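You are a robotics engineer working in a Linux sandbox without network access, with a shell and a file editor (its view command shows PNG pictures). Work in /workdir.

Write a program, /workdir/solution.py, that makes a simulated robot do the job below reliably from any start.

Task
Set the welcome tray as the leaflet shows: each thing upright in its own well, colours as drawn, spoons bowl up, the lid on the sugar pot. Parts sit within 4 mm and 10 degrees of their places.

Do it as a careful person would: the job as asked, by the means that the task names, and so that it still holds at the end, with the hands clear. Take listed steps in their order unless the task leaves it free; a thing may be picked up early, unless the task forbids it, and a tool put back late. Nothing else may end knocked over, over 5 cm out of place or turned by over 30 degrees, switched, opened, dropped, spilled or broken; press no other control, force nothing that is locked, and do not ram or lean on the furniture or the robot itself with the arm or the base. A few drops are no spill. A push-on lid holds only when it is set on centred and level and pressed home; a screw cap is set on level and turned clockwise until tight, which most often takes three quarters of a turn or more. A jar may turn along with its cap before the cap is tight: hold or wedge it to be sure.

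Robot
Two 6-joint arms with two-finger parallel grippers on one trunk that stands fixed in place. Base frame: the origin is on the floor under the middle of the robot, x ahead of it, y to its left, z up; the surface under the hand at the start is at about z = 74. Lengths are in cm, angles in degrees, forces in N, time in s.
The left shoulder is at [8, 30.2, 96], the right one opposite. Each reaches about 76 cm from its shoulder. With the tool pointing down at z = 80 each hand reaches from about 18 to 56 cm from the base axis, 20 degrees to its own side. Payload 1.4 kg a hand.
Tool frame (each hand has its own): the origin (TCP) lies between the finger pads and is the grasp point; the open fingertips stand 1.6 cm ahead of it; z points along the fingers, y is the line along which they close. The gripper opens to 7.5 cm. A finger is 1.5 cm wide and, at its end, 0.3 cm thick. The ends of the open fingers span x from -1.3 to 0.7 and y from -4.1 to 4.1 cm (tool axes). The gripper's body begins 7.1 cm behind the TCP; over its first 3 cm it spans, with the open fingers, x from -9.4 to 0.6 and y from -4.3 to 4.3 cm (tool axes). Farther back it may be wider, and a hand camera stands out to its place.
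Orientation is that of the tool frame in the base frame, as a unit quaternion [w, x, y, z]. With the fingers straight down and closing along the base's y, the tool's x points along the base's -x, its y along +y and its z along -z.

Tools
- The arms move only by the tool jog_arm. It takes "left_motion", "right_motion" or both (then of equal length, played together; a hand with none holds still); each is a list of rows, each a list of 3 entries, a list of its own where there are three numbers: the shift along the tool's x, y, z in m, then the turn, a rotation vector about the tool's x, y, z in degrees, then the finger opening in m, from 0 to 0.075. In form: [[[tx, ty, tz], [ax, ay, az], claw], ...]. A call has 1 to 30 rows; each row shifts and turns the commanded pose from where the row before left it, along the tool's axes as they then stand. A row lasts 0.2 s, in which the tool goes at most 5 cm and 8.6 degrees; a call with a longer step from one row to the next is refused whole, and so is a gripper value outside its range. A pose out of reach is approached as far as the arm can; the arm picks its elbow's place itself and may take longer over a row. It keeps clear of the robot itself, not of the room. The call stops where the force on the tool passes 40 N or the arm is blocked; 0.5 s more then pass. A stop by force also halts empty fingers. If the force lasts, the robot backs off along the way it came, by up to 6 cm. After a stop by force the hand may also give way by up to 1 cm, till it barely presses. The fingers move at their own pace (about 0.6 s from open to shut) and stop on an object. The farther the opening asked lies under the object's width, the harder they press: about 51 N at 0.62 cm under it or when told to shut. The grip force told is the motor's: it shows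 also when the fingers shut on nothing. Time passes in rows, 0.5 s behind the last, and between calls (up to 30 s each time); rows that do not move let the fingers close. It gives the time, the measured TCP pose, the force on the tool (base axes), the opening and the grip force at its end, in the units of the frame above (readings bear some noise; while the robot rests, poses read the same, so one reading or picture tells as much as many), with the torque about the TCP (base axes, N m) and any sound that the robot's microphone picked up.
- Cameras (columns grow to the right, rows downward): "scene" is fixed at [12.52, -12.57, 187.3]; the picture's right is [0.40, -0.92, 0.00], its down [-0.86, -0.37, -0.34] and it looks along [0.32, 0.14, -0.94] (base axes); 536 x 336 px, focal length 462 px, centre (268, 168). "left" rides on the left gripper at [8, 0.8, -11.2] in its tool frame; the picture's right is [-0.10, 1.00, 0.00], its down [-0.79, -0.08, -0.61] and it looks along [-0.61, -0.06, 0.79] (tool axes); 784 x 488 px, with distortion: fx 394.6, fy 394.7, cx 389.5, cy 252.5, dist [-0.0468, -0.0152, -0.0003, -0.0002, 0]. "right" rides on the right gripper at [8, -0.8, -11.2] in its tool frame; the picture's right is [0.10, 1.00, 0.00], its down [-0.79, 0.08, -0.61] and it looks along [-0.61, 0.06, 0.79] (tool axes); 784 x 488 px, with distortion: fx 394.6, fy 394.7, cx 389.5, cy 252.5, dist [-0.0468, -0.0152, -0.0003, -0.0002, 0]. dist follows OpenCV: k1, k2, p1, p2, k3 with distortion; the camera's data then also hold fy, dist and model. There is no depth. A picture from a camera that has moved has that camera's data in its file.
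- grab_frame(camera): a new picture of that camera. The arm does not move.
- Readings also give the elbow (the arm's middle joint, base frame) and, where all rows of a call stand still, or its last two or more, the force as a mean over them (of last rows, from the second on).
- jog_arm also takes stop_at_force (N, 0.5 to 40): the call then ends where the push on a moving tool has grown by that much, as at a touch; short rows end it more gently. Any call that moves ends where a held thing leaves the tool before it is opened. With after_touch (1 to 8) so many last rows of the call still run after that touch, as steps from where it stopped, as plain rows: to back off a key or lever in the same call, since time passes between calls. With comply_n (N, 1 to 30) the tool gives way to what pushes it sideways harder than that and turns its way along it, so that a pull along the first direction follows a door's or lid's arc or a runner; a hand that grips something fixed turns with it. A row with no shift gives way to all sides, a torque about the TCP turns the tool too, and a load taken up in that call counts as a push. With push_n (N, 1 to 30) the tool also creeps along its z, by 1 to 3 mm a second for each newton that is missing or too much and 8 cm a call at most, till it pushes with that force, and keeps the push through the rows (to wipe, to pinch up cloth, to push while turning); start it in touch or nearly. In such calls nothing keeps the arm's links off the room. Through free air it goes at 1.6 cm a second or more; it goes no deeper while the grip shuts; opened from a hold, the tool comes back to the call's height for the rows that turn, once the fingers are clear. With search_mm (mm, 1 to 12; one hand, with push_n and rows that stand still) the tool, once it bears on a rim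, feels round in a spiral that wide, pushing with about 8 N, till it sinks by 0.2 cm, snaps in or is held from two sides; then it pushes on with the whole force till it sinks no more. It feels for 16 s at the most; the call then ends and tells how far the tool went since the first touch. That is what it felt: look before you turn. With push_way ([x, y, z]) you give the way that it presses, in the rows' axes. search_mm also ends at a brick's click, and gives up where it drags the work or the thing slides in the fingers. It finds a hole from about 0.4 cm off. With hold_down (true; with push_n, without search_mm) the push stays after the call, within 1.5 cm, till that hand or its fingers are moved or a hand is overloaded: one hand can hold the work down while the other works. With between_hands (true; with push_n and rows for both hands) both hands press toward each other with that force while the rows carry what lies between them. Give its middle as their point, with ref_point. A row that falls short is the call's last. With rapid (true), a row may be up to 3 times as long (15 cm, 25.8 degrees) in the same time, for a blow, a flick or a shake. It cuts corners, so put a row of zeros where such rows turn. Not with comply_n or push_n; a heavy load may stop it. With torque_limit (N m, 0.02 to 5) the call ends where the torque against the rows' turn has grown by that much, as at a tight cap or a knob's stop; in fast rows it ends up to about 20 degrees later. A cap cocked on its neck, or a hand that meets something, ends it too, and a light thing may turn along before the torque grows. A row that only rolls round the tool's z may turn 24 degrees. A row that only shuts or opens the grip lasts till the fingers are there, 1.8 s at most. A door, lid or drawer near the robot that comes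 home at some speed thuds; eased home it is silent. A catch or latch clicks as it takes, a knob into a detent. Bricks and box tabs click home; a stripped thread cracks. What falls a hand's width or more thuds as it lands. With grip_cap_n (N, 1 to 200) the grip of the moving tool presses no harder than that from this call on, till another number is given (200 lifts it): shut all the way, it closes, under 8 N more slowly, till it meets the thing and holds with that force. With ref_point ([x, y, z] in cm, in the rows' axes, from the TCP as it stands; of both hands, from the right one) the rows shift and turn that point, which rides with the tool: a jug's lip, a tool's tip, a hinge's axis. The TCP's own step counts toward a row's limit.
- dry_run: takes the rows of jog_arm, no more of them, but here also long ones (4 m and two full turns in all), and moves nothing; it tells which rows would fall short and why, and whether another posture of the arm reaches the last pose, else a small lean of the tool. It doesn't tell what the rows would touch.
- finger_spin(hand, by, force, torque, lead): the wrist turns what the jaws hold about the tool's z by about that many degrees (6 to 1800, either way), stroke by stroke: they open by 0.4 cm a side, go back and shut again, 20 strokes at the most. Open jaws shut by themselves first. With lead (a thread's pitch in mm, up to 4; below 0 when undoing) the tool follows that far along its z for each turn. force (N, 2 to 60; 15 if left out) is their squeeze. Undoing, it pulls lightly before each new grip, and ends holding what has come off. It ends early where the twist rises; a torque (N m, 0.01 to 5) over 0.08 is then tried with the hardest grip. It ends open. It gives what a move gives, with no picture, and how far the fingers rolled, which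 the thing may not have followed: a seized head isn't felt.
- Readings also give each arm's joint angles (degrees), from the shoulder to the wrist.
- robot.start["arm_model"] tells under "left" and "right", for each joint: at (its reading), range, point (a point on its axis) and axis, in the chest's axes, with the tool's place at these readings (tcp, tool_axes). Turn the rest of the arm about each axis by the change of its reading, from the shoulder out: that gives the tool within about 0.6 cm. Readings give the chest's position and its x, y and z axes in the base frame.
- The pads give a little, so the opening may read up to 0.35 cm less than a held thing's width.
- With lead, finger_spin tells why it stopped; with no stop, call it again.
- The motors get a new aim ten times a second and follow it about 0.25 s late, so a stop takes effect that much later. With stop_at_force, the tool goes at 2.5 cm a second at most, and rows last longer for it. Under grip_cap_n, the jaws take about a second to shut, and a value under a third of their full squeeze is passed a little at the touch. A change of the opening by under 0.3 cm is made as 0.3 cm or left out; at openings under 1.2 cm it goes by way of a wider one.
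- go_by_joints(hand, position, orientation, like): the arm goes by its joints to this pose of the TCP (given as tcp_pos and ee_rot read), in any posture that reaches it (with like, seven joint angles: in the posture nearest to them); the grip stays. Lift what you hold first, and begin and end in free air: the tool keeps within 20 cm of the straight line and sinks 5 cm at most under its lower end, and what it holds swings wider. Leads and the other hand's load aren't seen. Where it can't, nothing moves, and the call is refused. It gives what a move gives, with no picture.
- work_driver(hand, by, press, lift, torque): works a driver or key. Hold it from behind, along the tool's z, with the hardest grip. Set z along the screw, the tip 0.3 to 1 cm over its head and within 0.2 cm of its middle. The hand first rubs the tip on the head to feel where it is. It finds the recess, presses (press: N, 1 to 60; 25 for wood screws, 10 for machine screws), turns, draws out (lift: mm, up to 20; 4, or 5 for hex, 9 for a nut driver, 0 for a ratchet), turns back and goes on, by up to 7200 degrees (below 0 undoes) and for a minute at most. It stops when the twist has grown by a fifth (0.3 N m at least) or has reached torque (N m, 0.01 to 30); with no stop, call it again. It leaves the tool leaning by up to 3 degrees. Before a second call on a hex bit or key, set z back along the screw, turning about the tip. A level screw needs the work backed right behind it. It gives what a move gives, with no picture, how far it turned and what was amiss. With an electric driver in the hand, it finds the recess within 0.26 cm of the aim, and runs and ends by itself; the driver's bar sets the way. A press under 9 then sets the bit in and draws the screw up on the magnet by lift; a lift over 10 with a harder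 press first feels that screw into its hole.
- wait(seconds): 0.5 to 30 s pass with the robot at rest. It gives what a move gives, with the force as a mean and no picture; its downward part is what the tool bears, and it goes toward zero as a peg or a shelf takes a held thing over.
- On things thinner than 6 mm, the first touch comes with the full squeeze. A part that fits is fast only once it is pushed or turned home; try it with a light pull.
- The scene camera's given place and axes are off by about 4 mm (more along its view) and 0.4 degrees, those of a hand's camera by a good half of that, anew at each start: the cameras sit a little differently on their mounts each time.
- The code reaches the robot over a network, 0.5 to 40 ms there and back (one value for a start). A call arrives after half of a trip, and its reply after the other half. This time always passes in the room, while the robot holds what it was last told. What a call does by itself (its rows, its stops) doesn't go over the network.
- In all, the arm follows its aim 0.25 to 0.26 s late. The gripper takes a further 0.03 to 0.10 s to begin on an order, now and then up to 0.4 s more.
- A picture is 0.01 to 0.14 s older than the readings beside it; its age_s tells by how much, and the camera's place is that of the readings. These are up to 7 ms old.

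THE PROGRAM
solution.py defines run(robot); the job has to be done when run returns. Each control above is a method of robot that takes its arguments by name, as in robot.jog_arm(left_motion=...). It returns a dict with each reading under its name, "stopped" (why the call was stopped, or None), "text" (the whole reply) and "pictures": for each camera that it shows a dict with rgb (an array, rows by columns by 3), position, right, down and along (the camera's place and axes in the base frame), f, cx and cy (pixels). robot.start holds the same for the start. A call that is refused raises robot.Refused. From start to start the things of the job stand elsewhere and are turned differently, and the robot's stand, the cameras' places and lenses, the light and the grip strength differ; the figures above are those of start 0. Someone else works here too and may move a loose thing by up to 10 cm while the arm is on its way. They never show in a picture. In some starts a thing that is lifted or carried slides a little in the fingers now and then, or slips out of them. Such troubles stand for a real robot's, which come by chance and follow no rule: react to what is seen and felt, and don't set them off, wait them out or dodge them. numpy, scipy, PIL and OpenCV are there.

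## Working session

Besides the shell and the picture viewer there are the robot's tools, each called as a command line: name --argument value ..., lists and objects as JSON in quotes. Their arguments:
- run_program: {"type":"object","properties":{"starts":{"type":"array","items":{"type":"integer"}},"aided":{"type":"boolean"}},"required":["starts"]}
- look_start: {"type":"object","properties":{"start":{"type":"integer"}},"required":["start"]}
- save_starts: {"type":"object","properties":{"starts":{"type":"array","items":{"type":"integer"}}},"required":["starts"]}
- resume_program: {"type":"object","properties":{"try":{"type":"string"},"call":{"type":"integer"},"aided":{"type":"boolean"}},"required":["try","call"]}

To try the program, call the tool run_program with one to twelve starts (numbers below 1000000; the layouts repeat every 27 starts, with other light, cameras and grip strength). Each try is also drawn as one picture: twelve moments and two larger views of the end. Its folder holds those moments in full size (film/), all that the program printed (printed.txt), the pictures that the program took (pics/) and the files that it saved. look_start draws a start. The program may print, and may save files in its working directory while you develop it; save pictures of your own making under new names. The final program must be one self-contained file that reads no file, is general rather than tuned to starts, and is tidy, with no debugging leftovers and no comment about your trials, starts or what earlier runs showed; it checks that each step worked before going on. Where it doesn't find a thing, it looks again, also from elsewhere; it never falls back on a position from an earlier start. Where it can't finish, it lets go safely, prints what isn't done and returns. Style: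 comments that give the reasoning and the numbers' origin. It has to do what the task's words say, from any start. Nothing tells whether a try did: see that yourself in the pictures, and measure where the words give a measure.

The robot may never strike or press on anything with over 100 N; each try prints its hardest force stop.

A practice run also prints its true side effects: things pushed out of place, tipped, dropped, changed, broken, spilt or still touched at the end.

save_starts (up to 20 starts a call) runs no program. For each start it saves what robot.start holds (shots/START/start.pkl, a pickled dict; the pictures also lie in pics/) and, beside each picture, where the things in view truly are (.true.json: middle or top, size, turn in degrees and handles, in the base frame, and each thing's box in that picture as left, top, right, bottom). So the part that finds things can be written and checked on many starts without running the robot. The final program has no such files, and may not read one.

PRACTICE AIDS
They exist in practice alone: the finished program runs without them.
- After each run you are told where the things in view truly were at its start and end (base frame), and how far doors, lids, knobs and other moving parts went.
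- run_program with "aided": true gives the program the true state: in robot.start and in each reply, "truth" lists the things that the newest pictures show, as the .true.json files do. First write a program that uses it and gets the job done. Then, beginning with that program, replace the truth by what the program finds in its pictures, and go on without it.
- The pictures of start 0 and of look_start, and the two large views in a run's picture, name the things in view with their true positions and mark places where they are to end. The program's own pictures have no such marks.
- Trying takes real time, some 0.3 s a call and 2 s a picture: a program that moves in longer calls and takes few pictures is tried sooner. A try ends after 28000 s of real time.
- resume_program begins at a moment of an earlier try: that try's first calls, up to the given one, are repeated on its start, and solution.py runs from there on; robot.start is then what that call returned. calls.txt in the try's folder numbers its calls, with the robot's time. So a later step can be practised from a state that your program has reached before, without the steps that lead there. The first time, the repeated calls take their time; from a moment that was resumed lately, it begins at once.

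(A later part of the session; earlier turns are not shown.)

```bash
cd /workdir; cat src/60_job.py
```

```text
# ------------------------------------------------------------------------------------- the job

# The leaflet's order; the lid follows its pot.
STEPS = [step for well in WELLS for step in ((well, "lid") if well == "pot" else (well,))]
LID_PLUG = 0.7
PRESS = 0.5                                       # how far the aim leads when setting down: about 2.5 N
SQUEEZE = 20.0                                    # N
SEATED = spread(0.3, 4)                           # how far a thing in a well or slot may be from where it was put


def sort_of(step):
    return step.rstrip(" 12")


def tilts(name, pose, depth):
    """A pose in a slot and the leaning ones that the slot's play allows, with their costs.

    The card is held by its faces, so only leaning it toward the robot lengthens the arm's reach.
    """
    return [(pose @ shift(z=depth / 2) @ turn(Y, -angle) @ shift(z=-depth / 2), angle / 2)
            for angle in ((0, 4, 8) if name == "card" else (0,))]


class Job:
    def __init__(self, robot):
        self.robot, self.rng = robot, np.random.default_rng(0)
        self.base = find_tray(robot.start["pictures"]["scene"])
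        self.arms = [Arm(robot, name, self.base) for name in ("right", "left")]
        self.things = []
        self.last_seen = None       # where a thing went missing

    # ---- what is known

    @property
    def missing(self):
        names = [sort_of(step) for step in STEPS]
        for thing in self.things:
            names.remove(thing.name)
        return names

    def at_rest(self, without=None):
        return [t for t in self.things if t is not without and all(t is not arm.load for arm in self.arms)]

    def placed(self, step):
        return next((thing for thing in self.things if thing.home == step), None)

    def blockers(self, without=None):
        platform = (block(*PLATFORM[:2], (80, PLATFORM[2])), self.base, 0.5)
        return FIXED + [platform] + [b for thing in self.at_rest(without) for b in thing.blockers()]

    def room(self, without=None, blind=False):
        """What the hands must keep clear of.  `blind` allows for the tallest thing at any spot."""
        prisms = [prism(*PLATFORM[:2], PLATFORM[2] + 1.5, self.base), prism(*MAT, MAT_Z), prism(*TRAY, TRAY_Z),
                  prism(*RACK, RACK_Z), prism(*CLOTHS)]
        prisms += [p for thing in self.at_rest(without) for p in thing.prisms()]
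        return Obstacles(prisms + [prism(*TABLE, 86.5)] * blind)

    def lose(self, thing):
        self.things.remove(thing)
        self.last_seen = thing.centre

    # ---- travelling

    def path(self, arm, joints, room):
        path = route(arm, arm.joints, joints, room, arm.balls())
        return path if path is not None and arm.allows(path) else None

    def go(self, arm, joints, room):
        path = self.path(arm, joints, room)
        if path is not None:
            arm.follow(path)
        return path is not None

    def park(self, arm):
        """Off to the arm's own side, out of the other's way and of the pictures."""
        if not arm.parked:
            for column in ([50, 27, 27, 80, 0, 0], [60, 32, 30, 70, 0, 0]):
                if self.go(arm, from_column(column) * (SIDE[arm.name], 1, 1, 1, 1, 1), self.room(blind=bool(self.missing))):
                    arm.parked = True
                    return
            raise Trouble(f"the {arm.name} arm finds no way to its side")

    def make_way(self, arm):
        self.park(self.arms[1 - self.arms.index(arm)])

    # ---- looking

    def outlooks(self, arm, points):
        """Postures high over everything, their cameras' places, and how well each shows each point."""
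        column = self.rng.uniform([-85, 14, 14, 55, -40, -112], [35, 51, 36, 120, 40, 112], (6000, 6))
        joints = from_column(column * (SIDE[arm.name], 1, 1, 1, 1, 1))
        joints = joints[arm.slack(joints) > 3]
        joints = joints[self.room(blind=True).clearance(arm.pose_at(joints), hand_balls(FULLY_OPEN)[::3]) > 1.9][:1200]
        cameras = arm.pose_at(joints) @ arm.mount
        rays = points - cameras[:, None, :3, 3]
        free = arm.lens.free_mask(arm.mount, FULLY_OPEN, margin=22)
        quality = lookup(free, arm.lens.project(rays @ cameras[:, :3, :3])).astype(float)
        # Far and flat views count for less, and those over the platform's edge for nothing.
        quality *= np.minimum(36 / np.linalg.norm(rays, axis=-1), 1) ** 2 * np.clip((62 - angle_between(rays, -Z)) / 22, 0, 1)
        crossing = apply(inv(self.base), points + rays / rays[..., 2:] * (PLATFORM[2] - points[:, 2:]))
        return joints, cameras[:, :3, 3], quality * (crossing[..., 0] > PLATFORM[0][1] + 1)

    def look_from(self, arm, joints, merit):
        """Looks from the posture of most merit that can be reached; gives its number and the view."""
        arm.opening = FULLY_OPEN
        for k in np.argsort(-merit)[:12]:
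            if self.go(arm, joints[k], self.room(blind=True)):
                return k, arm.look(self.blockers())
        raise Trouble(f"the {arm.name} arm finds no way to look")

    def calibrate(self, arm):
        """Views of the whole tray from very different postures bring out the joints' errors."""
        joints, _, quality = self.outlooks(arm, grid(np.arange(-10.0, 11, 2.5), np.arange(-17.5, 18, 2.5), [TRAY_Z]))
        shows, views = quality.mean(1), []
        apart = np.full(len(joints), 150.0)
        while arm.calibration.sightings < 4 and len(views) < 8:
            k, view = self.look_from(arm, joints, shows ** 2 * apart)
            apart = np.minimum(apart, np.linalg.norm((joints - joints[k]) * (1, 1, 1, 1, 1.5, 0.5), axis=1))
            views.append(view)
        return views

    def cover(self, arm, points, need, most):
        """Looks till each point has been seen as often as `need` says, which it counts down."""
        joints, eyes, quality = self.outlooks(arm, points)
        views = []
        while len(views) < most:
            gain = np.minimum(quality, need).sum(1)
            if gain.max() < 0.012 * len(points):
                break
            k, view = self.look_from(arm, joints, gain / (1 + abs(joints - arm.joints).max(1) / 400))
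            need -= np.minimum(quality[k], need)
            quality *= np.clip(np.linalg.norm(eyes - eyes[k], axis=1) / 12, 0, 1)[:, None]
            views.append(view)
        return views

    def survey(self):
        """Calibrates both arms and finds all the things."""
        points = grid(*[np.arange(low, high, 3) for low, high in TABLE], [TRAY_Z])
        points = points[~inside(points, TRAY, -1) & (points[:, 0] < MAT[0][1] + 1)]
        views = []
        for arm in self.arms:
            self.make_way(arm)
            own = points[points[:, 1] * SIDE[arm.name] > -3]
            new = self.calibrate(arm) + self.cover(arm, own, np.full(len(own), 2.0), 9)
            arm.find_fingers(new)
            for view in new:
                arm.realign(view, self.blockers())
            views += new
        for name, *place in RACK_SLOTS:
            thing = Thing(name, shift(*place))
            thing.seated = True
            self.things.append(thing)
        self.things += find_things(self.missing, views, self.things, self.rng)

    def search(self):
        """Looks for the missing things: round the spot where one went missing, then everywhere."""
        points = grid(*[np.arange(low, high, 2.5) for low, high in TABLE], [TRAY_Z])
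        areas = [points]
        if self.last_seen is not None:
            areas.insert(0, points[np.linalg.norm(points[:, :2] - self.last_seen[:2], axis=1) < 15])
        self.last_seen = None
        views = []
        for area in areas:
            need = np.full(len(area), 2.5)
            for arm in sorted(self.arms, key=lambda a: np.linalg.norm(a.calibration.foot[:2, 3] - area.mean(0)[:2])):
                if need.mean() > 0.4:
                    self.make_way(arm)
                    views += self.cover(arm, area, need, 4 if len(area) < 200 else 9)
            for thing in self.at_rest():
                self.confirm(thing, views)
            self.things += find_things(self.missing, views, self.things, self.rng)
            if not self.missing:
                return

    def confirm(self, thing, views):
        """Measures a thing anew.  True if it is there, False if it is gone, None if the views can't tell."""
        kind, blockers = thing.kind, self.blockers(thing)
        others = [b for other in self.at_rest(thing) if np.linalg.norm(other.centre - thing.centre) < 25 for b in other.blockers()]
        views = best_views([view.without(others) for view in views], thing.centre, 0.7 * kind.size, 4)
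        if not views:
            return None
        if thing.seated:
            pose, _, share = fit_outline(kind, thing.pose, SEATED, views, blockers, 0.4)
        else:
            pose, share = measure(kind, thing.pose, views, blockers, 0.7)
        if thing.name == "cup":
            turned = best_heading(kind, pose, views)
            if angle_between(turned[:3, 0], pose[:3, 0]) > 10:
                pose, share = max((pose, share), fit_outline(kind, turned, spread(0.05, (0.5, 0.5, 10)), views, blockers, 0.3)[::2],
                                  key=lambda fit: fit[1])
        (fitting,), (shown,) = support(kind, pose[None], views, SKIN)
        thing.colour, thing.share = fitting / (shown + 2), share
        if thing.colour + thing.share > 0.6 and thing.share > 0.25:
            thing.pose = pose
            return True
        if thing.colour + thing.share < 0.35 and shown > 0.3 * kind.size ** 2:
            self.lose(thing)
            return False
        return None

    def review(self, thing, views):
        """Makes sure that a thing is where the hand is going, and that its neighbours haven't moved."""
        found = self.confirm(thing, views)
        if found is None:
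            self.lose(thing)
        if not found:
            raise Trouble(f"the {thing.name} is not where it was")
        for other in self.at_rest(thing):
            if not other.seated and np.linalg.norm(other.centre - thing.centre) < 12 and self.confirm(other, views) is False:
                raise Trouble(f"the {other.name} is not where it was")

    def check_load(self, arm):
        """Looks, and measures how the thing lies between the fingers."""
        thing = arm.load
        view = arm.look(self.blockers()).without([])
        view.free = view.lens.free_mask(arm.mount)
        tool = view.pose @ inv(arm.mount)
        blockers = self.blockers() + [(Solid(corners), tool, 0.08) for corners in finger_pieces(arm.width)]
        # The pads fix the thing across them; it may slide down between them and swivel about their axis.
        axes = np.kron(np.eye(2), tool[:3, :3])
        slide = np.r_[0.3 * way_up(tool), 0, 0, 0]
        carry = lever(apply(tool @ arm.taken, thing.kind.middle) - apply(tool, PAD))
        doubt = carry @ (axes @ spread(0.05, (1.0, 3, 1.0)) @ axes.T + np.outer(slide, slide)) @ carry.T
        pose, _, thing.share = fit_outline(thing.kind, tool @ arm.taken, doubt, [view], blockers, 0.5)
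        if thing.share > 0.3:
            arm.hold = inv(tool) @ pose
        thing.pose = tool @ arm.hold
        return view

    # ---- handling

    def goal(self, step):
        """The pose in which a step leaves its thing, and how deep that is below the rim it passes."""
        if step == "lid":
            return shift(*self.placed("pot").pose[:2, 3], TRAY_Z - WELL_DEPTH + KINDS["pot"].height - LID_PLUG), LID_PLUG
        # The cups' handles point to the robot.
        return shift(*WELLS[step][:2], TRAY_Z - WELL_DEPTH) @ turn(Z, 180 * ("cup" in step)), WELL_DEPTH

    def plan(self, thing, step):
        starts = [(thing.pose, 0.0)]
        if thing.name == "card" and thing.seated:
            starts = tilts("card", shift(*thing.pose[:3, 3]), WELL_DEPTH)
        return Plan(thing, starts, tilts(thing.name, *self.goal(step)), self.arms, self.room(thing))

    def first_move(self, plan):
        """The plan's best first move whose ends the arm is really allowed to reach."""
        for _ in range(25):
            if not np.isfinite(plan.cost):
                break
            take, leave = plan.first_move()
            arm = self.arms[take["arm"]]
            self.make_way(arm)
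            arm.opening = min(plan.grips["span"][take["grip"]] + TAKE, FULLY_OPEN)
            for row in (take, leave):
                over = arm.raised(row["joints"], 6)
                path = route(arm, arm.joints, over, plan.room, hand_balls(arm.opening))
                if path is None or not arm.allows(np.vstack([path, np.linspace(over, row["joints"], 4)])):
                    plan.forbid(row)
                    break
            else:
                return arm, plan.poses[take["pose"]], plan.grips[take["grip"]]
        raise Trouble(f"no way to move the {plan.thing.name}")

    def pick(self, arm, thing, pose, grip):
        kind = thing.kind
        tool, before = pose @ grip["tool"], thing.pose
        tips = apply(tool, np.array([0, 0, FINGER[0, 0]]))[2]
        clear = apply(pose, kind.hull.corners)[:, 2].max() + 0.9 - tips
        # The first look is from above the tallest thing, in case one has been moved here.
        views = []
        for height in (max(MAT_Z + 10.5 - tips, clear + 3), clear):
            if not self.go(arm, arm.raised(arm.solve(tool), height), self.room()):
                raise Trouble(f"no way to the {thing.name}")
            views.append(arm.look(self.blockers()))
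            self.review(thing, views)
            tool = (pose if thing.name == "card" and thing.seated else thing.pose @ inv(before) @ pose) @ grip["tool"]
            gap = self.room(thing).clearance(tool[None], hand_balls(arm.opening))[0]
            if arm.slack(arm.solve(tool)) < 0 or gap < 0.05 or angle_between(thing.pose[:3, 2], before[:3, 2]) > 12:
                raise Trouble(f"the {thing.name} needs another grip")
        up = way_up(tool)
        for height in (clear - 0.3, min(clear - 0.6, 0.8), 0):
            arm.glide(shift(*height * up) @ tool)
        miss = between(tool, arm.tool)[:3]
        if np.linalg.norm(miss) > 0.12:
            arm.glide(tool)
        if np.linalg.norm(between(tool, arm.tool)[:3]) > 0.4:
            raise Trouble(f"the fingers met something at the {thing.name}")
        arm.shut(SQUEEZE)
        # The pads give by up to 0.35 cm.
        if not grip["width"] - 0.6 < arm.width < grip["width"] + 0.35:
            raise Trouble(f"the fingers shut at {arm.width:.1f} cm on the {thing.name}")
        # The fingers have centred the thing and squared it with their pads.
        planned = inv(grip["tool"])
        arm.taken = arm.hold = nudge(planned, between(planned, inv(arm.tool) @ tool @ planned) * (1, 0, 1, 0, 1, 0))
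        arm.load, thing.home, thing.seated = thing, None, False
        arm.glide(shift(z=3) @ arm.tool)
        self.check_load(arm)

    def set_down(self, arm, target, depth):
        """Lowers the held thing to a pose that lies `depth` below the rim of its well."""
        def foot():
            return (arm.tool @ arm.hold)[:3, 3] - target[:3, 3]

        def bring(height, touching=False):
            arm.glide(shift(z=height) @ target @ inv(arm.hold), 0.6, touching)

        self.check_load(arm)
        for attempt in range(6):
            bring(depth + 0.9, attempt > 0)
            bring(depth + 0.45)
            if depth:
                self.check_load(arm)
                if np.linalg.norm(foot()[:2]) > 0.06:
                    bring(depth + 0.25)
            bring(depth - PRESS)
            stalls = 0
            while stalls < 3:
                height = foot()[2]
                if height > depth - 0.25 and depth:
                    arm.stir(0.15 + 0.1 * stalls + 0.03 * attempt)
                arm.glide(shift(z=-PRESS - 0.5 * (0.8 < foot()[2] < depth - 0.3)) @ arm.tool, 0.5, touching=True)
                if foot()[2] > height - 0.15:
                    if foot()[2] < 0.3:
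                        return
                    stalls += 1
            self.check_load(arm)
            if foot()[2] < 0.3:
                return
        raise Trouble(f"the {arm.load.name} does not enter its place")

    def release(self, arm, opening):
        thing = arm.load
        thing.pose = arm.tool @ arm.hold
        arm.relax()
        arm.open(opening)
        arm.load = None
        tool = arm.tool
        tips = apply(tool, np.array([0, 0, FINGER[0, 0]]))[2]
        clear = apply(thing.pose, thing.kind.hull.corners)[:, 2].max() + 1.5 - tips
        arm.glide(shift(*min(clear, 3) * way_up(tool)) @ tool)
        arm.follow(np.linspace(arm.joints, arm.raised(arm.joints, max(clear - 3, 0) + 2), 5), 2.0)

    def move(self, plan, step):
        """Makes the plan's first move."""
        thing = plan.thing
        arm, pose, grip = self.first_move(plan)
        self.pick(arm, thing, pose, grip)
        opening = grip["span"] + RELEASE
        for target, joints, place in plan.targets(arm, opening, self.room())[:12]:
            depth = self.goal(step)[1] if place == Plan.GOAL else 0
            if self.go(arm, arm.raised(joints, depth + 2), self.room()):
                break
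        else:
            raise Trouble(f"no way to set the {thing.name} down")
        self.set_down(arm, target, depth)
        self.release(arm, opening)
        thing.seated = place == Plan.GOAL
        thing.home = step if thing.seated else None
        self.confirm(thing, [arm.look(self.blockers())])

    def recover(self):
        """Brings the hands up and empty."""
        for arm in self.arms:
            if not arm.parked:
                if arm.opening == 0:
                    if arm.load:
                        self.lose(arm.load)
                    arm.load = None
                    arm.open(arm.width + 1.2)
                arm.follow(np.linspace(arm.joints, arm.raised(arm.joints, max(89 - arm.tool[2, 3], 0.5)), 8), 2.0)

    def fulfil(self, step):
        for _ in range(8):
            try:
                if self.missing:
                    self.search()
                if self.placed(step):
                    return
                plans = [self.plan(t, step) for t in self.things if t.name == sort_of(step) and not t.home]
                if not plans:
                    return
                self.move(min(plans, key=lambda plan: plan.cost), step)
            except Trouble as trouble:
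                print(f"{step}: {trouble}")
                self.recover()


def run(robot):
    job = Job(robot)
    job.survey()
    for step in STEPS:
        if step != "lid" or job.placed("pot"):
            job.fulfil(step)
    for arm in job.arms:
        job.park(arm)
    print("not done:", [step for step in STEPS if not job.placed(step)])
```

```bash
cd /workdir; cat dev/spy.py dev/rec.py dev/few.py dev/build.py dev/sm.py dev/ov.py dev/ed.py
```

```text
# ---- dev logging
import traceback as _tb
np.set_printoptions(precision=2,suppress=True,linewidth=200)
_NAME={'blue tea carton':'blue tea','green tea carton':'green tea','yellow tea carton':'yellow tea','shortbread packet':'shortbread','small milk bottle':'milk','mini red jam jar':'red jam','mini orange jam jar':'orange jam','mini purple jam jar':'purple jam','gold coffee capsule':'gold capsule','teal coffee capsule':'teal capsule','blue rimmed cup':'cup','coffee spoon':'spoon','green sugar pot':'pot','sugar pot lid':'lid','welcome card':'card'}
class _G: f=None; R=None; J=None; o=None; pic=0; al=[]
def _log(*a): print(f'{_G.R.n:4d}',*a,file=_G.f,flush=True)
_print=print
def print(*a,**k):
    if not k: _log('PRINT',*a)
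    _print(*a,**k)
def _wrap(cls,name,after=None,before=None):
    f=getattr(cls,name)
    def g(self,*a,**k):
        b=before(self,*a,**k) if before else None
        r=f(self,*a,**k)
        if after: after(self,r,b,*a,**k)
        return r
    setattr(cls,name,g)
def _truth(th):
    T=_G.R.truth
    if not T: return ''
    if _G.o is None:
        sp=[t for t in _G.R.start['truth'] if t['name']=='coffee spoon']; s=max(sp,key=lambda t:t['centre'][1])
        _G.o=np.array([round((s['centre'][0]-2.4)/5)*5+2.4-9.55+.3,round((s['centre'][1]+.2)/5)*5-.2+23.0-.27,0])
    c=[t for t in T if _NAME.get(t['name'])==th.name]
    if not c: return ''
    p=th.centre+(1.05*th.pose[:3,0] if th.name=='cup' else 0)
    t=min(c,key=lambda t:np.linalg.norm(t['centre']-_G.o-p))
    return f"err{p-(t['centre']-_G.o)} tilt {angle_between(th.pose[:3,2],Z):.0f}/{t['tilt']}"
_align=align
def align(view,guess,doubt,blockers,tries=1):
    r=_align(view,guess,doubt,blockers,tries); _G.al.append(f'{r[1]}/{r[2]:.2f} d{np.linalg.norm(between(guess,view.pose)[:3]):.2f},{np.linalg.norm(between(guess,view.pose)[3:]):.2f}'); return r
def _snap(view=None):
    _G.R.note('state',pic=_G.pic,pose=None if view is None else view.pose,things=[(t.name,t.pose,t.home) for t in _G.J.things])
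def _a_look(arm,v,b,*a):
    _G.pic+=1; v.pic=_G.pic; _log('  pic',_G.pic,arm.name,*_G.al); _snap(v)
_wrap(Arm,'look',_a_look,lambda *a:_G.al.clear())
_wrap(Arm,'glide',lambda arm,r,b,t,*a,**k:_log('   glide',b,'miss',between(t,arm.tool)[:3],f'{np.linalg.norm(between(t,arm.tool)[3:]):.1f}',(arm.tool@arm.hold)[:3,3] if arm.load else ''),lambda arm,t,*a,**k:between(arm.tool,t)[:3])
_wrap(Arm,'stir',lambda arm,r,b,x:_log('   stir',x,(arm.tool@arm.hold)[:3,3]))
_wrap(Arm,'shut',lambda arm,r,b,f:_log('  shut',arm.width,arm.reply[arm.name+'_finger_force']))
_wrap(Arm,'allows',lambda arm,r,b,p:None if r else _log('  REFUSED',arm.name,p[-1],arm.pose_at(p[-1])[:3,3]))
_wrap(Arm,'find_fingers',lambda arm,r,b,v:_log('mount',arm.mount[:3,3]-arm.given_mount[:3,3],arm.calibration.state[:24]))
def _a_conf(J,r,b,th,views):
    if hasattr(th,'colour'): _log('  confirm',th.name,r,f'c{th.colour:.2f} s{th.share:.2f} d{np.linalg.norm(th.centre-b):.2f}',th.centre if th.seated else '',_truth(th)); _snap()
def _b_conf(J,th,v):
    th.__dict__.pop('colour',None); return th.centre
_wrap(Job,'confirm',_a_conf,_b_conf)
def _a_load(J,r,b,arm):
    m=shift(*arm.load.kind.middle); _log('  load',f's{arm.load.share:.2f} w{arm.width} dh',between(b@m,arm.hold@m),'foot',arm.load.pose[:3,3],_truth(arm.load)); _snap()
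_wrap(Job,'check_load',_a_load,lambda J,arm:arm.taken)
_lean=lambda T:np.degrees(np.arctan2(-T[2,0],-T[2,2]))
_wrap(Job,'pick',None,lambda J,arm,th,pose,g:_log('PICK',th.name,arm.name,th.centre,f"lean {_lean(pose@g['tool']):.0f} w{g['width']} site",apply(g['tool'],np.array([-.2,0,.6])),arm.solve(pose@g['tool']).round()))
_wrap(Job,'set_down',lambda J,r,b,arm,t,d:_log(' DOWN',(arm.tool@arm.hold)[:3,3]-t[:3,3]),lambda J,arm,t,d:_log(' PUT',t[:3,3],d,f'lean {_lean(t@inv(arm.hold)):.0f}',arm.solve(t@inv(arm.hold)).round()))
_wrap(Job,'fulfil',None,lambda J,s:_log('=====',s,f'cpu {_tm.process_time():.0f}'))
_wrap(Job,'search',lambda J,r,b:_log('SEARCHED, missing',J.missing),lambda J:_log('SEARCH',J.missing))
_wrap(Job,'survey',lambda J,r,b:([_log(' found',t.name,t.centre,f"c{getattr(t,'colour',0):.2f} s{getattr(t,'share',0):.2f}",_truth(t)) for t in J.things],_snap()))
_wrap(Job,'__init__',lambda J,*a:setattr(_G,'J',J))
_run=run
def run(robot):
    _G.R=Rec(robot); _G.f=open('log.txt','w')
    try: _run(_G.R)
    except Exception: _log(_tb.format_exc()); raise
import pickle as _pk, time as _tm
class Rec:
    """dev: logs every call"""
    def __init__(s, robot):
        s.r=robot; s.start=robot.start; s.Refused=robot.Refused; s.f=open('log.pkl','wb'); s.n=0
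        s.dump(('start',{},robot.start)); s.truth=robot.start.get('truth')
    def dump(s,e):
        name,kw,r=e
        r=dict(r)
        if r.get('pictures'):
            r['pictures']={k:{**p,'rgb':cv2.imencode('.png',np.ascontiguousarray(p['rgb']),[cv2.IMWRITE_PNG_COMPRESSION,1])[1]} for k,p in r['pictures'].items()}
        _pk.dump((name,kw,r),s.f); s.f.flush()
    def note(s,name,**kw): s.dump(('note',dict(kind=name,**kw),{}))
    def __getattr__(s,name):
        f=getattr(s.r,name)
        def g(**kw):
            r=f(**kw); s.n+=1; s.dump((name,kw,r))
            if r.get('truth'): s.truth=r['truth']
            return r
        return g
_ff=Job.fulfil
Job.fulfil=lambda J,s:_ff(J,s) if STEPS.index(s)<3 else None
import sys,glob
parts=sorted(glob.glob('/workdir/src/*.py'))
s=''.join(open(p).read() for p in parts)
open('/workdir/dev/prog.py','w').write(s)
for t in sys.argv[1:]: s+='\n\n'+open(f'/workdir/dev/{t}.py').read()
open('/workdir/solution.py','w').write(s)
# one line per step
import sys,re,glob
def rd(r): return r if '/' in r else '/workdir/runs/'+r if 'start' in r else sorted(glob.glob(f'/workdir/runs/*_start{r}'))[-1]
for r in sys.argv[1:]:
    t=open(rd(r)+'/log.txt').read();print('##',rd(r).split('/')[-1])
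    for b in re.split(r'\n(?= *\d+ ===== )',t)[1:]:
        L=b.split('\n');o=[L[0].replace('===== ','').split(' cpu')[0].strip()+':'];st=0
        for l in L[1:]:
            if 'PICK' in l: m=re.search(r'(left|right).*lean (\S+) w(\S+)',l);o.append(f'{m[1][0].upper()}{m[2]}w{m[3]}')
            elif ' stir' in l: st+=1
            elif ' PUT' in l: st=0;o.append('>'+re.search(r'lean (\S+)',l)[1]+('' if re.search(r'\] (1\.\d|0\.\d) lean',l) else 'spot'))
            elif ' DOWN' in l: o.append('*'*st+('' if abs(float(l.split()[-1].strip('[]') or l.split()[-2].strip('[]')))<.2 else l.split('DOWN')[1]))
            elif 'PRINT' in l: o.append('*'*st+'!'+l.split('PRINT')[1].split(':',1)[-1]+';');st=0
            elif 'REFUSED' in l: o.append('r')
            elif 'SEARCHED' in l: o.append('S'+l.split('missing')[1].replace(' []',''))
            elif 'Error' in l: o.append(l)
        c=[l for l in L if 'confirm' in l]
        if c: o.append(re.sub(r'\[.*?\] ?(?=err)','',c[-1].split('confirm')[1]).replace('  ',' '))
        print(' '.join(x for x in o if x))
# ov.py RUN pic[:name[:radius]] ...   overlays of believed outlines
from prog import *
import vz,sys,glob
def rundir(r):
    return r if 'start' in r else sorted(glob.glob(f'/workdir/runs/*_start{r}'))[-1].split('/')[-1]
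def frames(run):
    out={};pic=None
    for name,kw,r in vz.load(rundir(run)):
        if name=='grab_frame': pic=list(r['pictures'].values())[0];tr=r.get('truth');cam=kw['camera']
        if name=='note' and kw['kind']=='state':
            if kw['pose'] is not None: out[kw['pic']]=dict(view=View(pic,kw['pose']),truth=tr,cam=cam,pic=pic,first=kw['things'],extra=kw.get('extra'))
            if kw['pic'] in out: out[kw['pic']]['things']=kw['things']
    return out
def draw(f,name=None,R=None,n=480,marks=True):
    v=f['view'];T=[Thing(a,p) for a,p,_ in f['things']]
    if name:
        th=min([t for t in T if t.name.startswith(name)],key=lambda t:np.linalg.norm(t.centre-v.eye))
        u=v.project(th.centre);R=(R or th.kind.size*1.3)*v.lens.focal[0]/((th.centre-v.eye)@v.pose[:3,2]);k=n/2/R;size=(n,n)
    else: u=np.array([392,244]);k=1;size=(784,488)
    o=np.array(size)/2
    im=cv2.warpAffine(v.rgb,np.array([[k,0,o[0]-k*u[0]],[0,k,o[1]-k*u[1]]]),size,flags=cv2.INTER_CUBIC)
    bl=[b for t in T for b in t.blockers(0)]
    if marks:
      for t in T:
        for p in (v.project(outline(t.kind,t.pose,v,FIXED+[b for o2 in T if o2 is not t for b in o2.blockers(0)])[0])-u)*k+o: cv2.circle(im,tuple(int(round(x)) for x in p),int(k>1.5),(255,0,255),-1)
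      P=LANDMARKS[LANDMARKS[:,9]==0,:3];P=P[v.sees(P,bl)]
      for p in (v.project(P)-u)*k+o: cv2.circle(im,tuple(int(round(x)) for x in p),int(k>1.5),(0,255,255),-1)
    return im[::-1,::-1]
if __name__=='__main__':
    F=frames(sys.argv[1]);ims=[];lab=[]
    for a in sys.argv[2:]:
        p=a.lstrip('-').split(':');ims.append(draw(F[int(p[0])],p[1] if len(p)>1 else None,float(p[2]) if len(p)>2 else None,marks=a[0]!='-'));lab.append(a)
    vz.mont(ims,min(len(ims),3 if ims[0].shape[1]<500 else 2),labels=lab)
def sub(p,a,b,cnt=1):
    p='/workdir/src/'+p;s=open(p).read();assert a in s,(p,a);open(p,'w').write(s.replace(a,b,cnt))
def span(p,a,b,new):
    p='/workdir/src/'+p;s=open(p).read();i=s.index(a);j=s.index(b,i) if b else len(s);open(p,'w').write(s[:i]+new+s[j:])
```

```bash
cd /workdir/dev; export OMP_NUM_THREADS=1; python sm.py 0 2 5 | cut -c1-420; ls ../runs/016_start0; cat vz.py
```

```text
## 016_start0
83 blue tea: L24w4.6 >24  blue tea True c0.48 s0.94 d0.05 err[ 0.06 0.08 -0.08] tilt 0/0
114 green tea: L24w2.2 >23 *  green tea True c0.73 s0.90 d0.17 err[0.09 0.13 0.03] tilt 0/0
144 yellow tea: L24w4.6 >23spot r L36w2.2 ! the cup is not where it was; S R36w2.2 >35  yellow tea True c0.82 s0.99 d0.12 err[-0.02 0.08 -0.04] tilt 1/0
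221 shortbread 1: L36w3.0 >37  shortbread True c0.65 s0.94 d0.12 err[ 0.01 -0.06 -0.09] tilt 1/0
252 shortbread 2: L46w3.0 >46 *  shortbread True c0.40 s0.99 d0.17 err[-0.02 -0.16 -0.11] tilt 1/0
285 milk: R46w4.2 >46  milk True c0.43 s0.86 d0.11 err[-0.05 0.02 -0.02] tilt 0/0
316 card: R24w0.1 >25spot L36w0.1 ! the card is not where it was; S ! no way to move the card; ! no way to move the card; ! no way to move the card; ! no way to move the card; ! no way to move the card; ! no way to move the card;  cup True c0.65 s0.70 d0.05 err[ 0.  -0.01 0.02] tilt 0/0
371 red jam: L-0w4.0 >-1  red jam True c0.43 s0.67 d0.07 err[ 0.04 -0.03 -0.14] tilt 2/0
402 orange jam: L-0w4.0 >-1  [ 0.13 -0.01  0.23]  orange jam True c0.48 s0.71 d0.13 err[-0.  0.02 -0.09] tilt 2/0
431 purple jam: L24w4.0 >27  [-0.    0.07  0.25]  purple jam True c0.06 s0.77 d0.13 err[-0.07 0.03 0.04] tilt 3/0
461 pot: R-0w5.2 >1 ***! the pot does not enter its place; S R12w5.2 ! the pot is not where it was; S R12w5.2 >13spot ! the pot does not enter its place; S R0w5.2 >-1 ** [-0.01  0.09  0.27]  pot True c0.26 s0.70 d0.13 [-0.1 -5.31 78.18] 
734 lid: R0w1.3 >0 **! the lid does not enter its place; S ['lid']  pot True c0.34 s0.50 d0.36 [-0.16 -5.3 78.63] 
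878 spoon 1: S ['lid'] R26w2.1 >23 **** [ 0.05 -0.02 -0.24] S ['lid'] R26w2.1 >22 ****! the spoon does not enter its place; S ['lid'] ! no way to move the spoon; S ['lid'] ! no way to move the spoon; S ['lid'] ! no way to move the spoon; S ['lid'] ! no way to move the spoon; S ['lid'] ! no way to move the spoon; S ['lid'] ! no way to move the spoon;  spoon True c0.19 s0.72 d0.34 err[ 8.35 -24.12 -6.82] tilt 82/3
1489 spoon 2: S ['lid'] ! no way to move the spoon; S ['lid'] ! no way to move the spoon; S ['lid'] ! no way to move the spoon; S ['lid'] ! no way to move the spoon; S ['lid'] ! no way to move the spoon; S ['lid'] ! no way to move the spoon; S ['lid'] ! no way to move the spoon; S ['lid'] ! no way to move the spoon;  spoon None c0.19 s0.30 d0.00 err[ 8.68 -24.31 -7.72] tilt 82/3
1968 gold capsule 1: S ['lid'] L-0w3.4 >0  [0.02 0.03 0.3 ] ! the left arm was stopped: out of reach; S ['lid']  spoon True c0.11 s0.55 d0.19 err[-20.41 36.33 -7.26] tilt 90/3
2182 teal capsule 1: S ['lid'] L0w3.4 >2 ***! the teal capsule does not enter its place; S ['lid'] L-0w3.4 >0 ***! the teal capsule does not enter its place; S ['lid', 'teal capsule'] L56w3.4 ! the fingers shut at 0.0 cm on the teal capsule; S ['lid'] L56w3.4 ! the cup is not where it was; S ['lid'] L56w3.4 ! the cup is not where it was; S ['lid'] L56w3.4 ! the teal capsule is not where it was; S ['lid'] L56w3.4 ! th
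2932 gold capsule 2: S ['lid'] L0w3.4 >3 *! the gold capsule does not enter its place; S ['lid', 'gold capsule']  teal capsule True c0.56 s0.55 d0.03 err[-0.08 0.33 0.94] tilt 84/20
3158 teal capsule 2: S ['lid', 'gold capsule'] R-22w3.4 ! the right arm was stopped: stopped in row 4 (right hand): the held thing left the tool; the commanded pose is now the measured one; S ['lid'] R-6w3.4 ! the fingers shut at 0.1 cm on the teal capsule; S ['lid'] R24w3.4 ! the right arm was stopped: stopped in row 2 (right hand): the held thing left the tool; the commanded pose is now the measured one; S ['lid'] 
3886 cup 1: S ['lid'] R24w5.7 ! the cup needs another grip; S ['lid'] R24w5.7 >24 ******************! the cup does not enter its place; S ['lid'] R24w5.7 ! the cup needs another grip; S ['lid'] R24w5.7 >23 ******************! the cup does not enter its place; S ['lid'] R24w5.7 >23 ********************! the cup does not enter its place; S ['lid'] R-0w5.7 ! the cup needs another grip; S ['lid'] ! no way to move the cup
4721 cup 2: S ['lid'] R12w5.7 >12 ! the cup does not enter its place; r r r r r S ['lid'] R43w5.7 ! the fingers shut at 6.7 cm on the cup; S ['lid'] ! no way to move the cup; S ['lid'] ! no way to move the cup; S ['lid'] L4w5.7 ! the fingers shut at 6.5 cm on the cup; S ['lid'] L1w5.7 ! the fingers shut at 6.4 cm on the cup; S ['lid'] ! no way to move the cup; S ['lid'] L-4w5.7 ! the fingers shut at 6.5 cm on the cup
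## 016_start2
84 blue tea: L24w2.2 >22  blue tea True c0.82 s0.95 d0.18 err[-0.05 -0.  -0.04] tilt 1/0
112 green tea: L24w2.2 >23  green tea True c0.79 s0.98 d0.07 err[ 0.05 -0.08 -0.1 ] tilt 0/0
142 yellow tea: L24w2.2 >24spot R24w2.2 >22 *  yellow tea True c0.81 s1.00 d0.07 err[-0.01 0.08 -0.1 ] tilt 1/0
202 shortbread 1: L36w3.0 >36  [ 0.21 -0.05 -0.31]  shortbread True c0.52 s1.00 d0.16 err[ 0.31 0.01 -0.21] tilt 1/0
234 shortbread 2: L46w1.6 >44spot R24w1.6 >24  shortbread True c0.74 s0.86 d0.04 err[-0.01 0.2 -0.16] tilt 1/0
294 milk: R36w4.2 >34  milk True c0.50 s0.86 d0.12 err[ 0.08 0.11 -0.08] tilt 0/0
324 card: R0w0.1 >1 ****! the card does not enter its place; S R21w0.1 >34spot ! the right arm was stopped: stopped in row 7 (right hand): the held thing left the tool; the commanded pose is now the measured one; S ! no way to move the card; ! no way to move the card; ! no way to move the card; ! no way to move the card; ! no way to move the card; ! no way to move the card;  card True c0.35 s0.86 d0.05 
521 red jam: L-0w4.0 >-2  [-0.06 -0.07  0.21]  red jam True c0.38 s0.86 d0.18 err[ 0.02 0.06 -0.16] tilt 3/0
552 orange jam: L12w4.0 >14 * [-0.06  0.14  0.28]  orange jam True c0.36 s0.72 d0.13 err[-0.09 0.08 0.09] tilt 4/0
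582 purple jam: R24w4.0 ! the purple jam is not where it was; S L0w4.0 >-1  [0.17 0.02 0.28]  purple jam True c0.46 s0.82 d0.23 err[-0.01 0.05 -0.11] tilt 4/0
636 pot: R6w5.2 >-1 *! the pot does not enter its place; S ['pot']  purple jam True c0.44 s0.72 d0.04 err[ 0.02 0.11 -0.02] tilt 5/0
787 spoon 1: S R27w2.1 >25  spoon None c-0.39 s0.60 d0.00 err[-9.86 11.29 0.14] tilt 0/2
880 spoon 2: R26w2.1 >22  spoon None c-0.56 s0.70 d0.00 err[ 0.26 -0.12 -0.03] tilt 1/5
910 gold capsule 1: L-4w3.4 >-0 *! the gold capsule does not enter its place; S L0w3.4 >0 *********! the gold capsule does not enter its place; r S ['gold capsule'] L6w3.4 >8spot  [ 0.21 -0.37 -0.49] S ['gold capsule'] R56w3.4 ! the fingers shut at 0.0 cm on the gold capsule; S ['gold capsule'] R56w3.4 ! the gold capsule is not where it was; r r r r S ['gold capsule'] L0w3.4 >3  [ 0.12 -0.19  0.28] S ['gold capsule']
1515 teal capsule 1: S ['gold capsule'] L-0w3.4 >-0 S  gold capsule True c0.81 s0.95 d0.16 err[-0.13 0.  0.06] tilt 2/0
1668 gold capsule 2: ! no way to move the gold capsule; ! no way to move the gold capsule; ! no way to move the gold capsule; ! no way to move the gold capsule; ! no way to move the gold capsule; ! no way to move the gold capsule; ! no way to move the gold capsule; ! no way to move the gold capsule;
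1676 teal capsule 2: R0w3.4 >3 *! the teal capsule does not enter its place; S L60w3.4 ! the teal capsule is not where it was; S L60w3.4 ! the teal capsule is not where it was; S L-6w3.4 >-7spot ! the teal capsule does not enter its place; S L-0w3.4 >0 *! the teal capsule does not enter its place; S L56w3.4 ! the teal capsule is not where it was; S L60w3.4 ! the teal capsule is not where it was; S L60w3.4 ! the teal 
2098 cup 1: S R24w5.7 >23 ! the cup does not enter its place; S R24w5.7 >23 ******************! the cup does not enter its place; S R24w5.7 ! the pot is not where it was; S R24w5.7 ! the pot is not where it was; S R24w5.7 >25 ******************! the cup does not enter its place; S R24w5.7 >23 ******************! the cup does not enter its place; S R24w5.7 >22 ****************! the cup does not enter its place; S R30w
2822 cup 2: S ['pot'] R36w5.7 >-0 *******************! the cup does not enter its place; S ['pot'] R-0w5.7 >-0 ! the right arm was stopped: stopped in row 9 (right hand): the arm was blocked (hand on something outside); the commanded pose is now the measured one; ! the left arm was stopped: out of reach; r r S ['pot'] R10w5.7 >-14 ! the right arm was stopped: stopped in row 9 (right hand): the arm was blocked (hand o
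## 016_start5
85 blue tea: L24w4.6 >23  blue tea True c0.44 s0.90 d0.16 err[ 0.09 0.02 -0.12] tilt 1/0
116 green tea: L24w2.2 >23  green tea True c0.72 s0.90 d0.13 err[-0.02 -0.06 -0.08] tilt 1/0
144 yellow tea: L24w2.2 >23  yellow tea True c0.76 s0.98 d0.12 err[ 0.06 -0.04 -0.06] tilt 0/0
174 shortbread 1: R24w1.6 >24  shortbread True c0.72 s0.83 d0.11 err[-0.05 0.24 -0.14] tilt 1/0
206 shortbread 2: L46w1.6 >46spot  [ 0.19 -0.09 -0.3 ] L47w1.6 ! the shortbread is not where it was; S L46w1.6 >46spot  [ 0.02 -0.07 -0.3 ] L46w1.6 ! the shortbread is not where it was; S L46w1.6 >46spot  [ 0.07  0.03 -0.33] L46w1.6 >45spot  [ 0.24  0.06 -0.34] L46w1.6 >46spot  [ 0.29 -0.17 -0.27] L47w1.6 >46spot  [ 0.33 -0.06 -0.31]  shortbread True c0.26 s0.97 d0.01 err[-0.02 -0.1 -0. ] tilt 0/0
400 milk: R36w4.2 >33  milk True c0.25 s0.85 d0.29 err[-0.03 0.02 -0.02] tilt 0/0
431 card: R12w0.1 ! the card is not where it was; S R24w0.1 >26 ******************! the card does not enter its place; S ['card']  shortbread True c0.82 s0.98 d0.36 err[-0.06 0.02 0.01] tilt 0/0
611 red jam: S L12w4.0 ! the red jam is not where it was; S r L12w4.0 >10 * [-0.05  0.01  0.3 ]  red jam True c0.21 s0.67 d0.07 err[-0.1  0.06 0.09] tilt 3/0
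729 orange jam: L0w4.0 >-2  [ 0.1  -0.13  0.28]  orange jam True c0.68 s0.62 d0.23 err[-0.  0.05 -0.13] tilt 2/0
757 purple jam: L24w4.0 >26  purple jam True c0.25 s0.90 d0.20 err[ 0.09 -0.08 -0.18] tilt 1/0
788 pot: R-0w5.2 ! the pot is not where it was; S R-0w5.2 ! the pot is not where it was; S ['orange jam'] R-0w5.2 ! the pot is not where it was; ! the right arm was stopped: out of reach; S R-0w5.2 ! the pot is not where it was; S R-0w5.2 ! the pot is not where it was; S ['orange jam'] R-0w5.2 ! the pot is not where it was; r S ['green tea', 'orange jam'] R-0w5.2 ! the pot is not where it was;  pot None c-0.23 s0.72 
1162 spoon 1: S ['green tea', 'orange jam'] R26w2.1 >26 *** [ 4.69  2.1  -6.31] S ['orange jam']  green tea True c0.55 s0.59 d0.01 err[0.01 0.04 1.6 ] tilt 180/0
1359 spoon 2: S ['orange jam'] R26w2.1 >26 ****** [ 6.04  0.88 -2.05] S ['blue tea', 'orange jam']  spoon True c0.23 s0.48 d0.44 err[-20.1  -8.6  -2.15] tilt 90/89
1555 gold capsule 1: S ['orange jam'] L-0w3.4 >0 ! the gold capsule does not enter its place; S ['orange jam'] L0w3.4 >-1 ! the gold capsule does not enter its place; S ['orange jam', 'gold capsule'] L60w3.4 ! the gold capsule is not where it was; S ['orange jam', 'gold capsule'] L-0w3.4 >-1 *******! the gold capsule does not enter its place; S ['orange jam', 'gold capsule'] L-0w3.4 >-1 ******************! the gold c
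2546 teal capsule 1: S ['orange jam', 'gold capsule'] L-0w3.4 >3 ! the teal capsule does not enter its place; S ['orange jam', 'gold capsule'] L24w3.4 >25spot S ['orange jam'] L8w3.4 >12spot S ['orange jam', 'gold capsule'] L24w3.4 >23 ** [ 2.9  -6.95 -0.69] S ['orange jam', 'gold capsule'] r L-9w3.4 **! the fingers shut at 0.0 cm on the teal capsule; S ['orange jam', 'gold capsule'] L-6w3.4 >-8spot  [-0.9  -0.49  0.
3326 gold capsule 2: S ['orange jam', 'gold capsule'] L28w3.4 >-0 ! the gold capsule does not enter its place; S ['orange jam', 'gold capsule'] L-6w3.4 >-7spot  [-0.14 -0.17  0.25] S ['orange jam', 'gold capsule'] r r L-29w3.4 >55spot S ['orange jam'] R-0w3.4 ! the fingers shut at 0.1 cm on the gold capsule; S ['orange jam', 'gold capsule'] r L24w3.4 >26spot S ['orange jam'] L56w3.4 ! the gold capsule is not where it
4062 teal capsule 2: S ['blue tea', 'orange jam', 'gold capsule'] R0w3.4 ! the fingers shut at 0.0 cm on the teal capsule; S ['blue tea', 'orange jam', 'gold capsule'] R-0w3.4 ! the fingers shut at 0.0 cm on the teal capsule; S ['blue tea', 'orange jam', 'gold capsule'] R0w3.4 ! the fingers shut at 0.0 cm on the teal capsule; S ['blue tea', 'orange jam', 'gold capsule'] R-0w3.4 ! the fingers shut at 0.0 cm on the tea
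4717 cup 1: S ['orange jam'] R0w5.7 >-1 ! the cup does not enter its place; S ['orange jam'] R12w5.7 >14 ! the cup does not enter its place; S ['orange jam', 'gold capsule'] R12w5.7 >15 ! the cup does not enter its place; S ['orange jam', 'gold capsule'] R12w5.7 >15 ! the cup does not enter its place; S ['orange jam', 'gold capsule'] R0w5.7 >-1 ! the right arm was stopped: stopped in row 6 (right hand): the force on 
5712 cup 2: S ['orange jam', 'gold capsule'] R18w5.7 >14 ******************! the cup does not enter its place; S ['yellow tea', 'orange jam'] R12w5.7 >11 *************! the cup does not enter its place; S ['yellow tea', 'orange jam'] L30w5.7 ! the cup needs another grip; S ['yellow tea', 'orange jam'] R0w5.7 ! the cup needs another grip; S ['yellow tea', 'orange jam'] R-3w5.7 ! the cup is not where it was; S ['yellow
calls.txt
film
film.png
log.pkl
log.txt
pics
printed.txt
solution.py
import cv2,numpy as np,pickle
def mont(ims,cols,path='/tmp/a.png',scale=1,labels=None):
    ims=[np.ascontiguousarray(i) for i in ims]
    H=max(i.shape[0] for i in ims);W=max(i.shape[1] for i in ims)
    out=[]
    for k,i in enumerate(ims):
        c=np.zeros((H,W,3),np.uint8);c[:i.shape[0],:i.shape[1]]=i if i.ndim==3 else i[...,None]
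        c=cv2.resize(c,None,fx=scale,fy=scale,interpolation=cv2.INTER_AREA if scale<1 else cv2.INTER_CUBIC)
        cv2.putText(c,str(labels[k] if labels else k),(3,14),0,0.5,(255,0,255),1);out.append(c)
    while len(out)%cols: out.append(out[0]*0)
    cv2.imwrite(path,np.vstack([np.hstack(out[i:i+cols]) for i in range(0,len(out),cols)])[:,:,::-1])
def pics(run):
    st,log=pickle.load(open(f'/workdir/runs/{run}/log.pkl','rb'))
    return [(l[1],l[2],l[3]['pictures'][l[1]],l[3].get('truth')) for l in log if l[0]=='pic']
def load(run):
    f=open(f'/workdir/runs/{run}/log.pkl','rb');out=[]
    while True:
        try: e=pickle.load(f)
        except Exception: break
        for p in (e[2].get('pictures') or {}).values(): p['rgb']=cv2.imdecode(p['rgb'],1)
        out.append(e)
    return out
```

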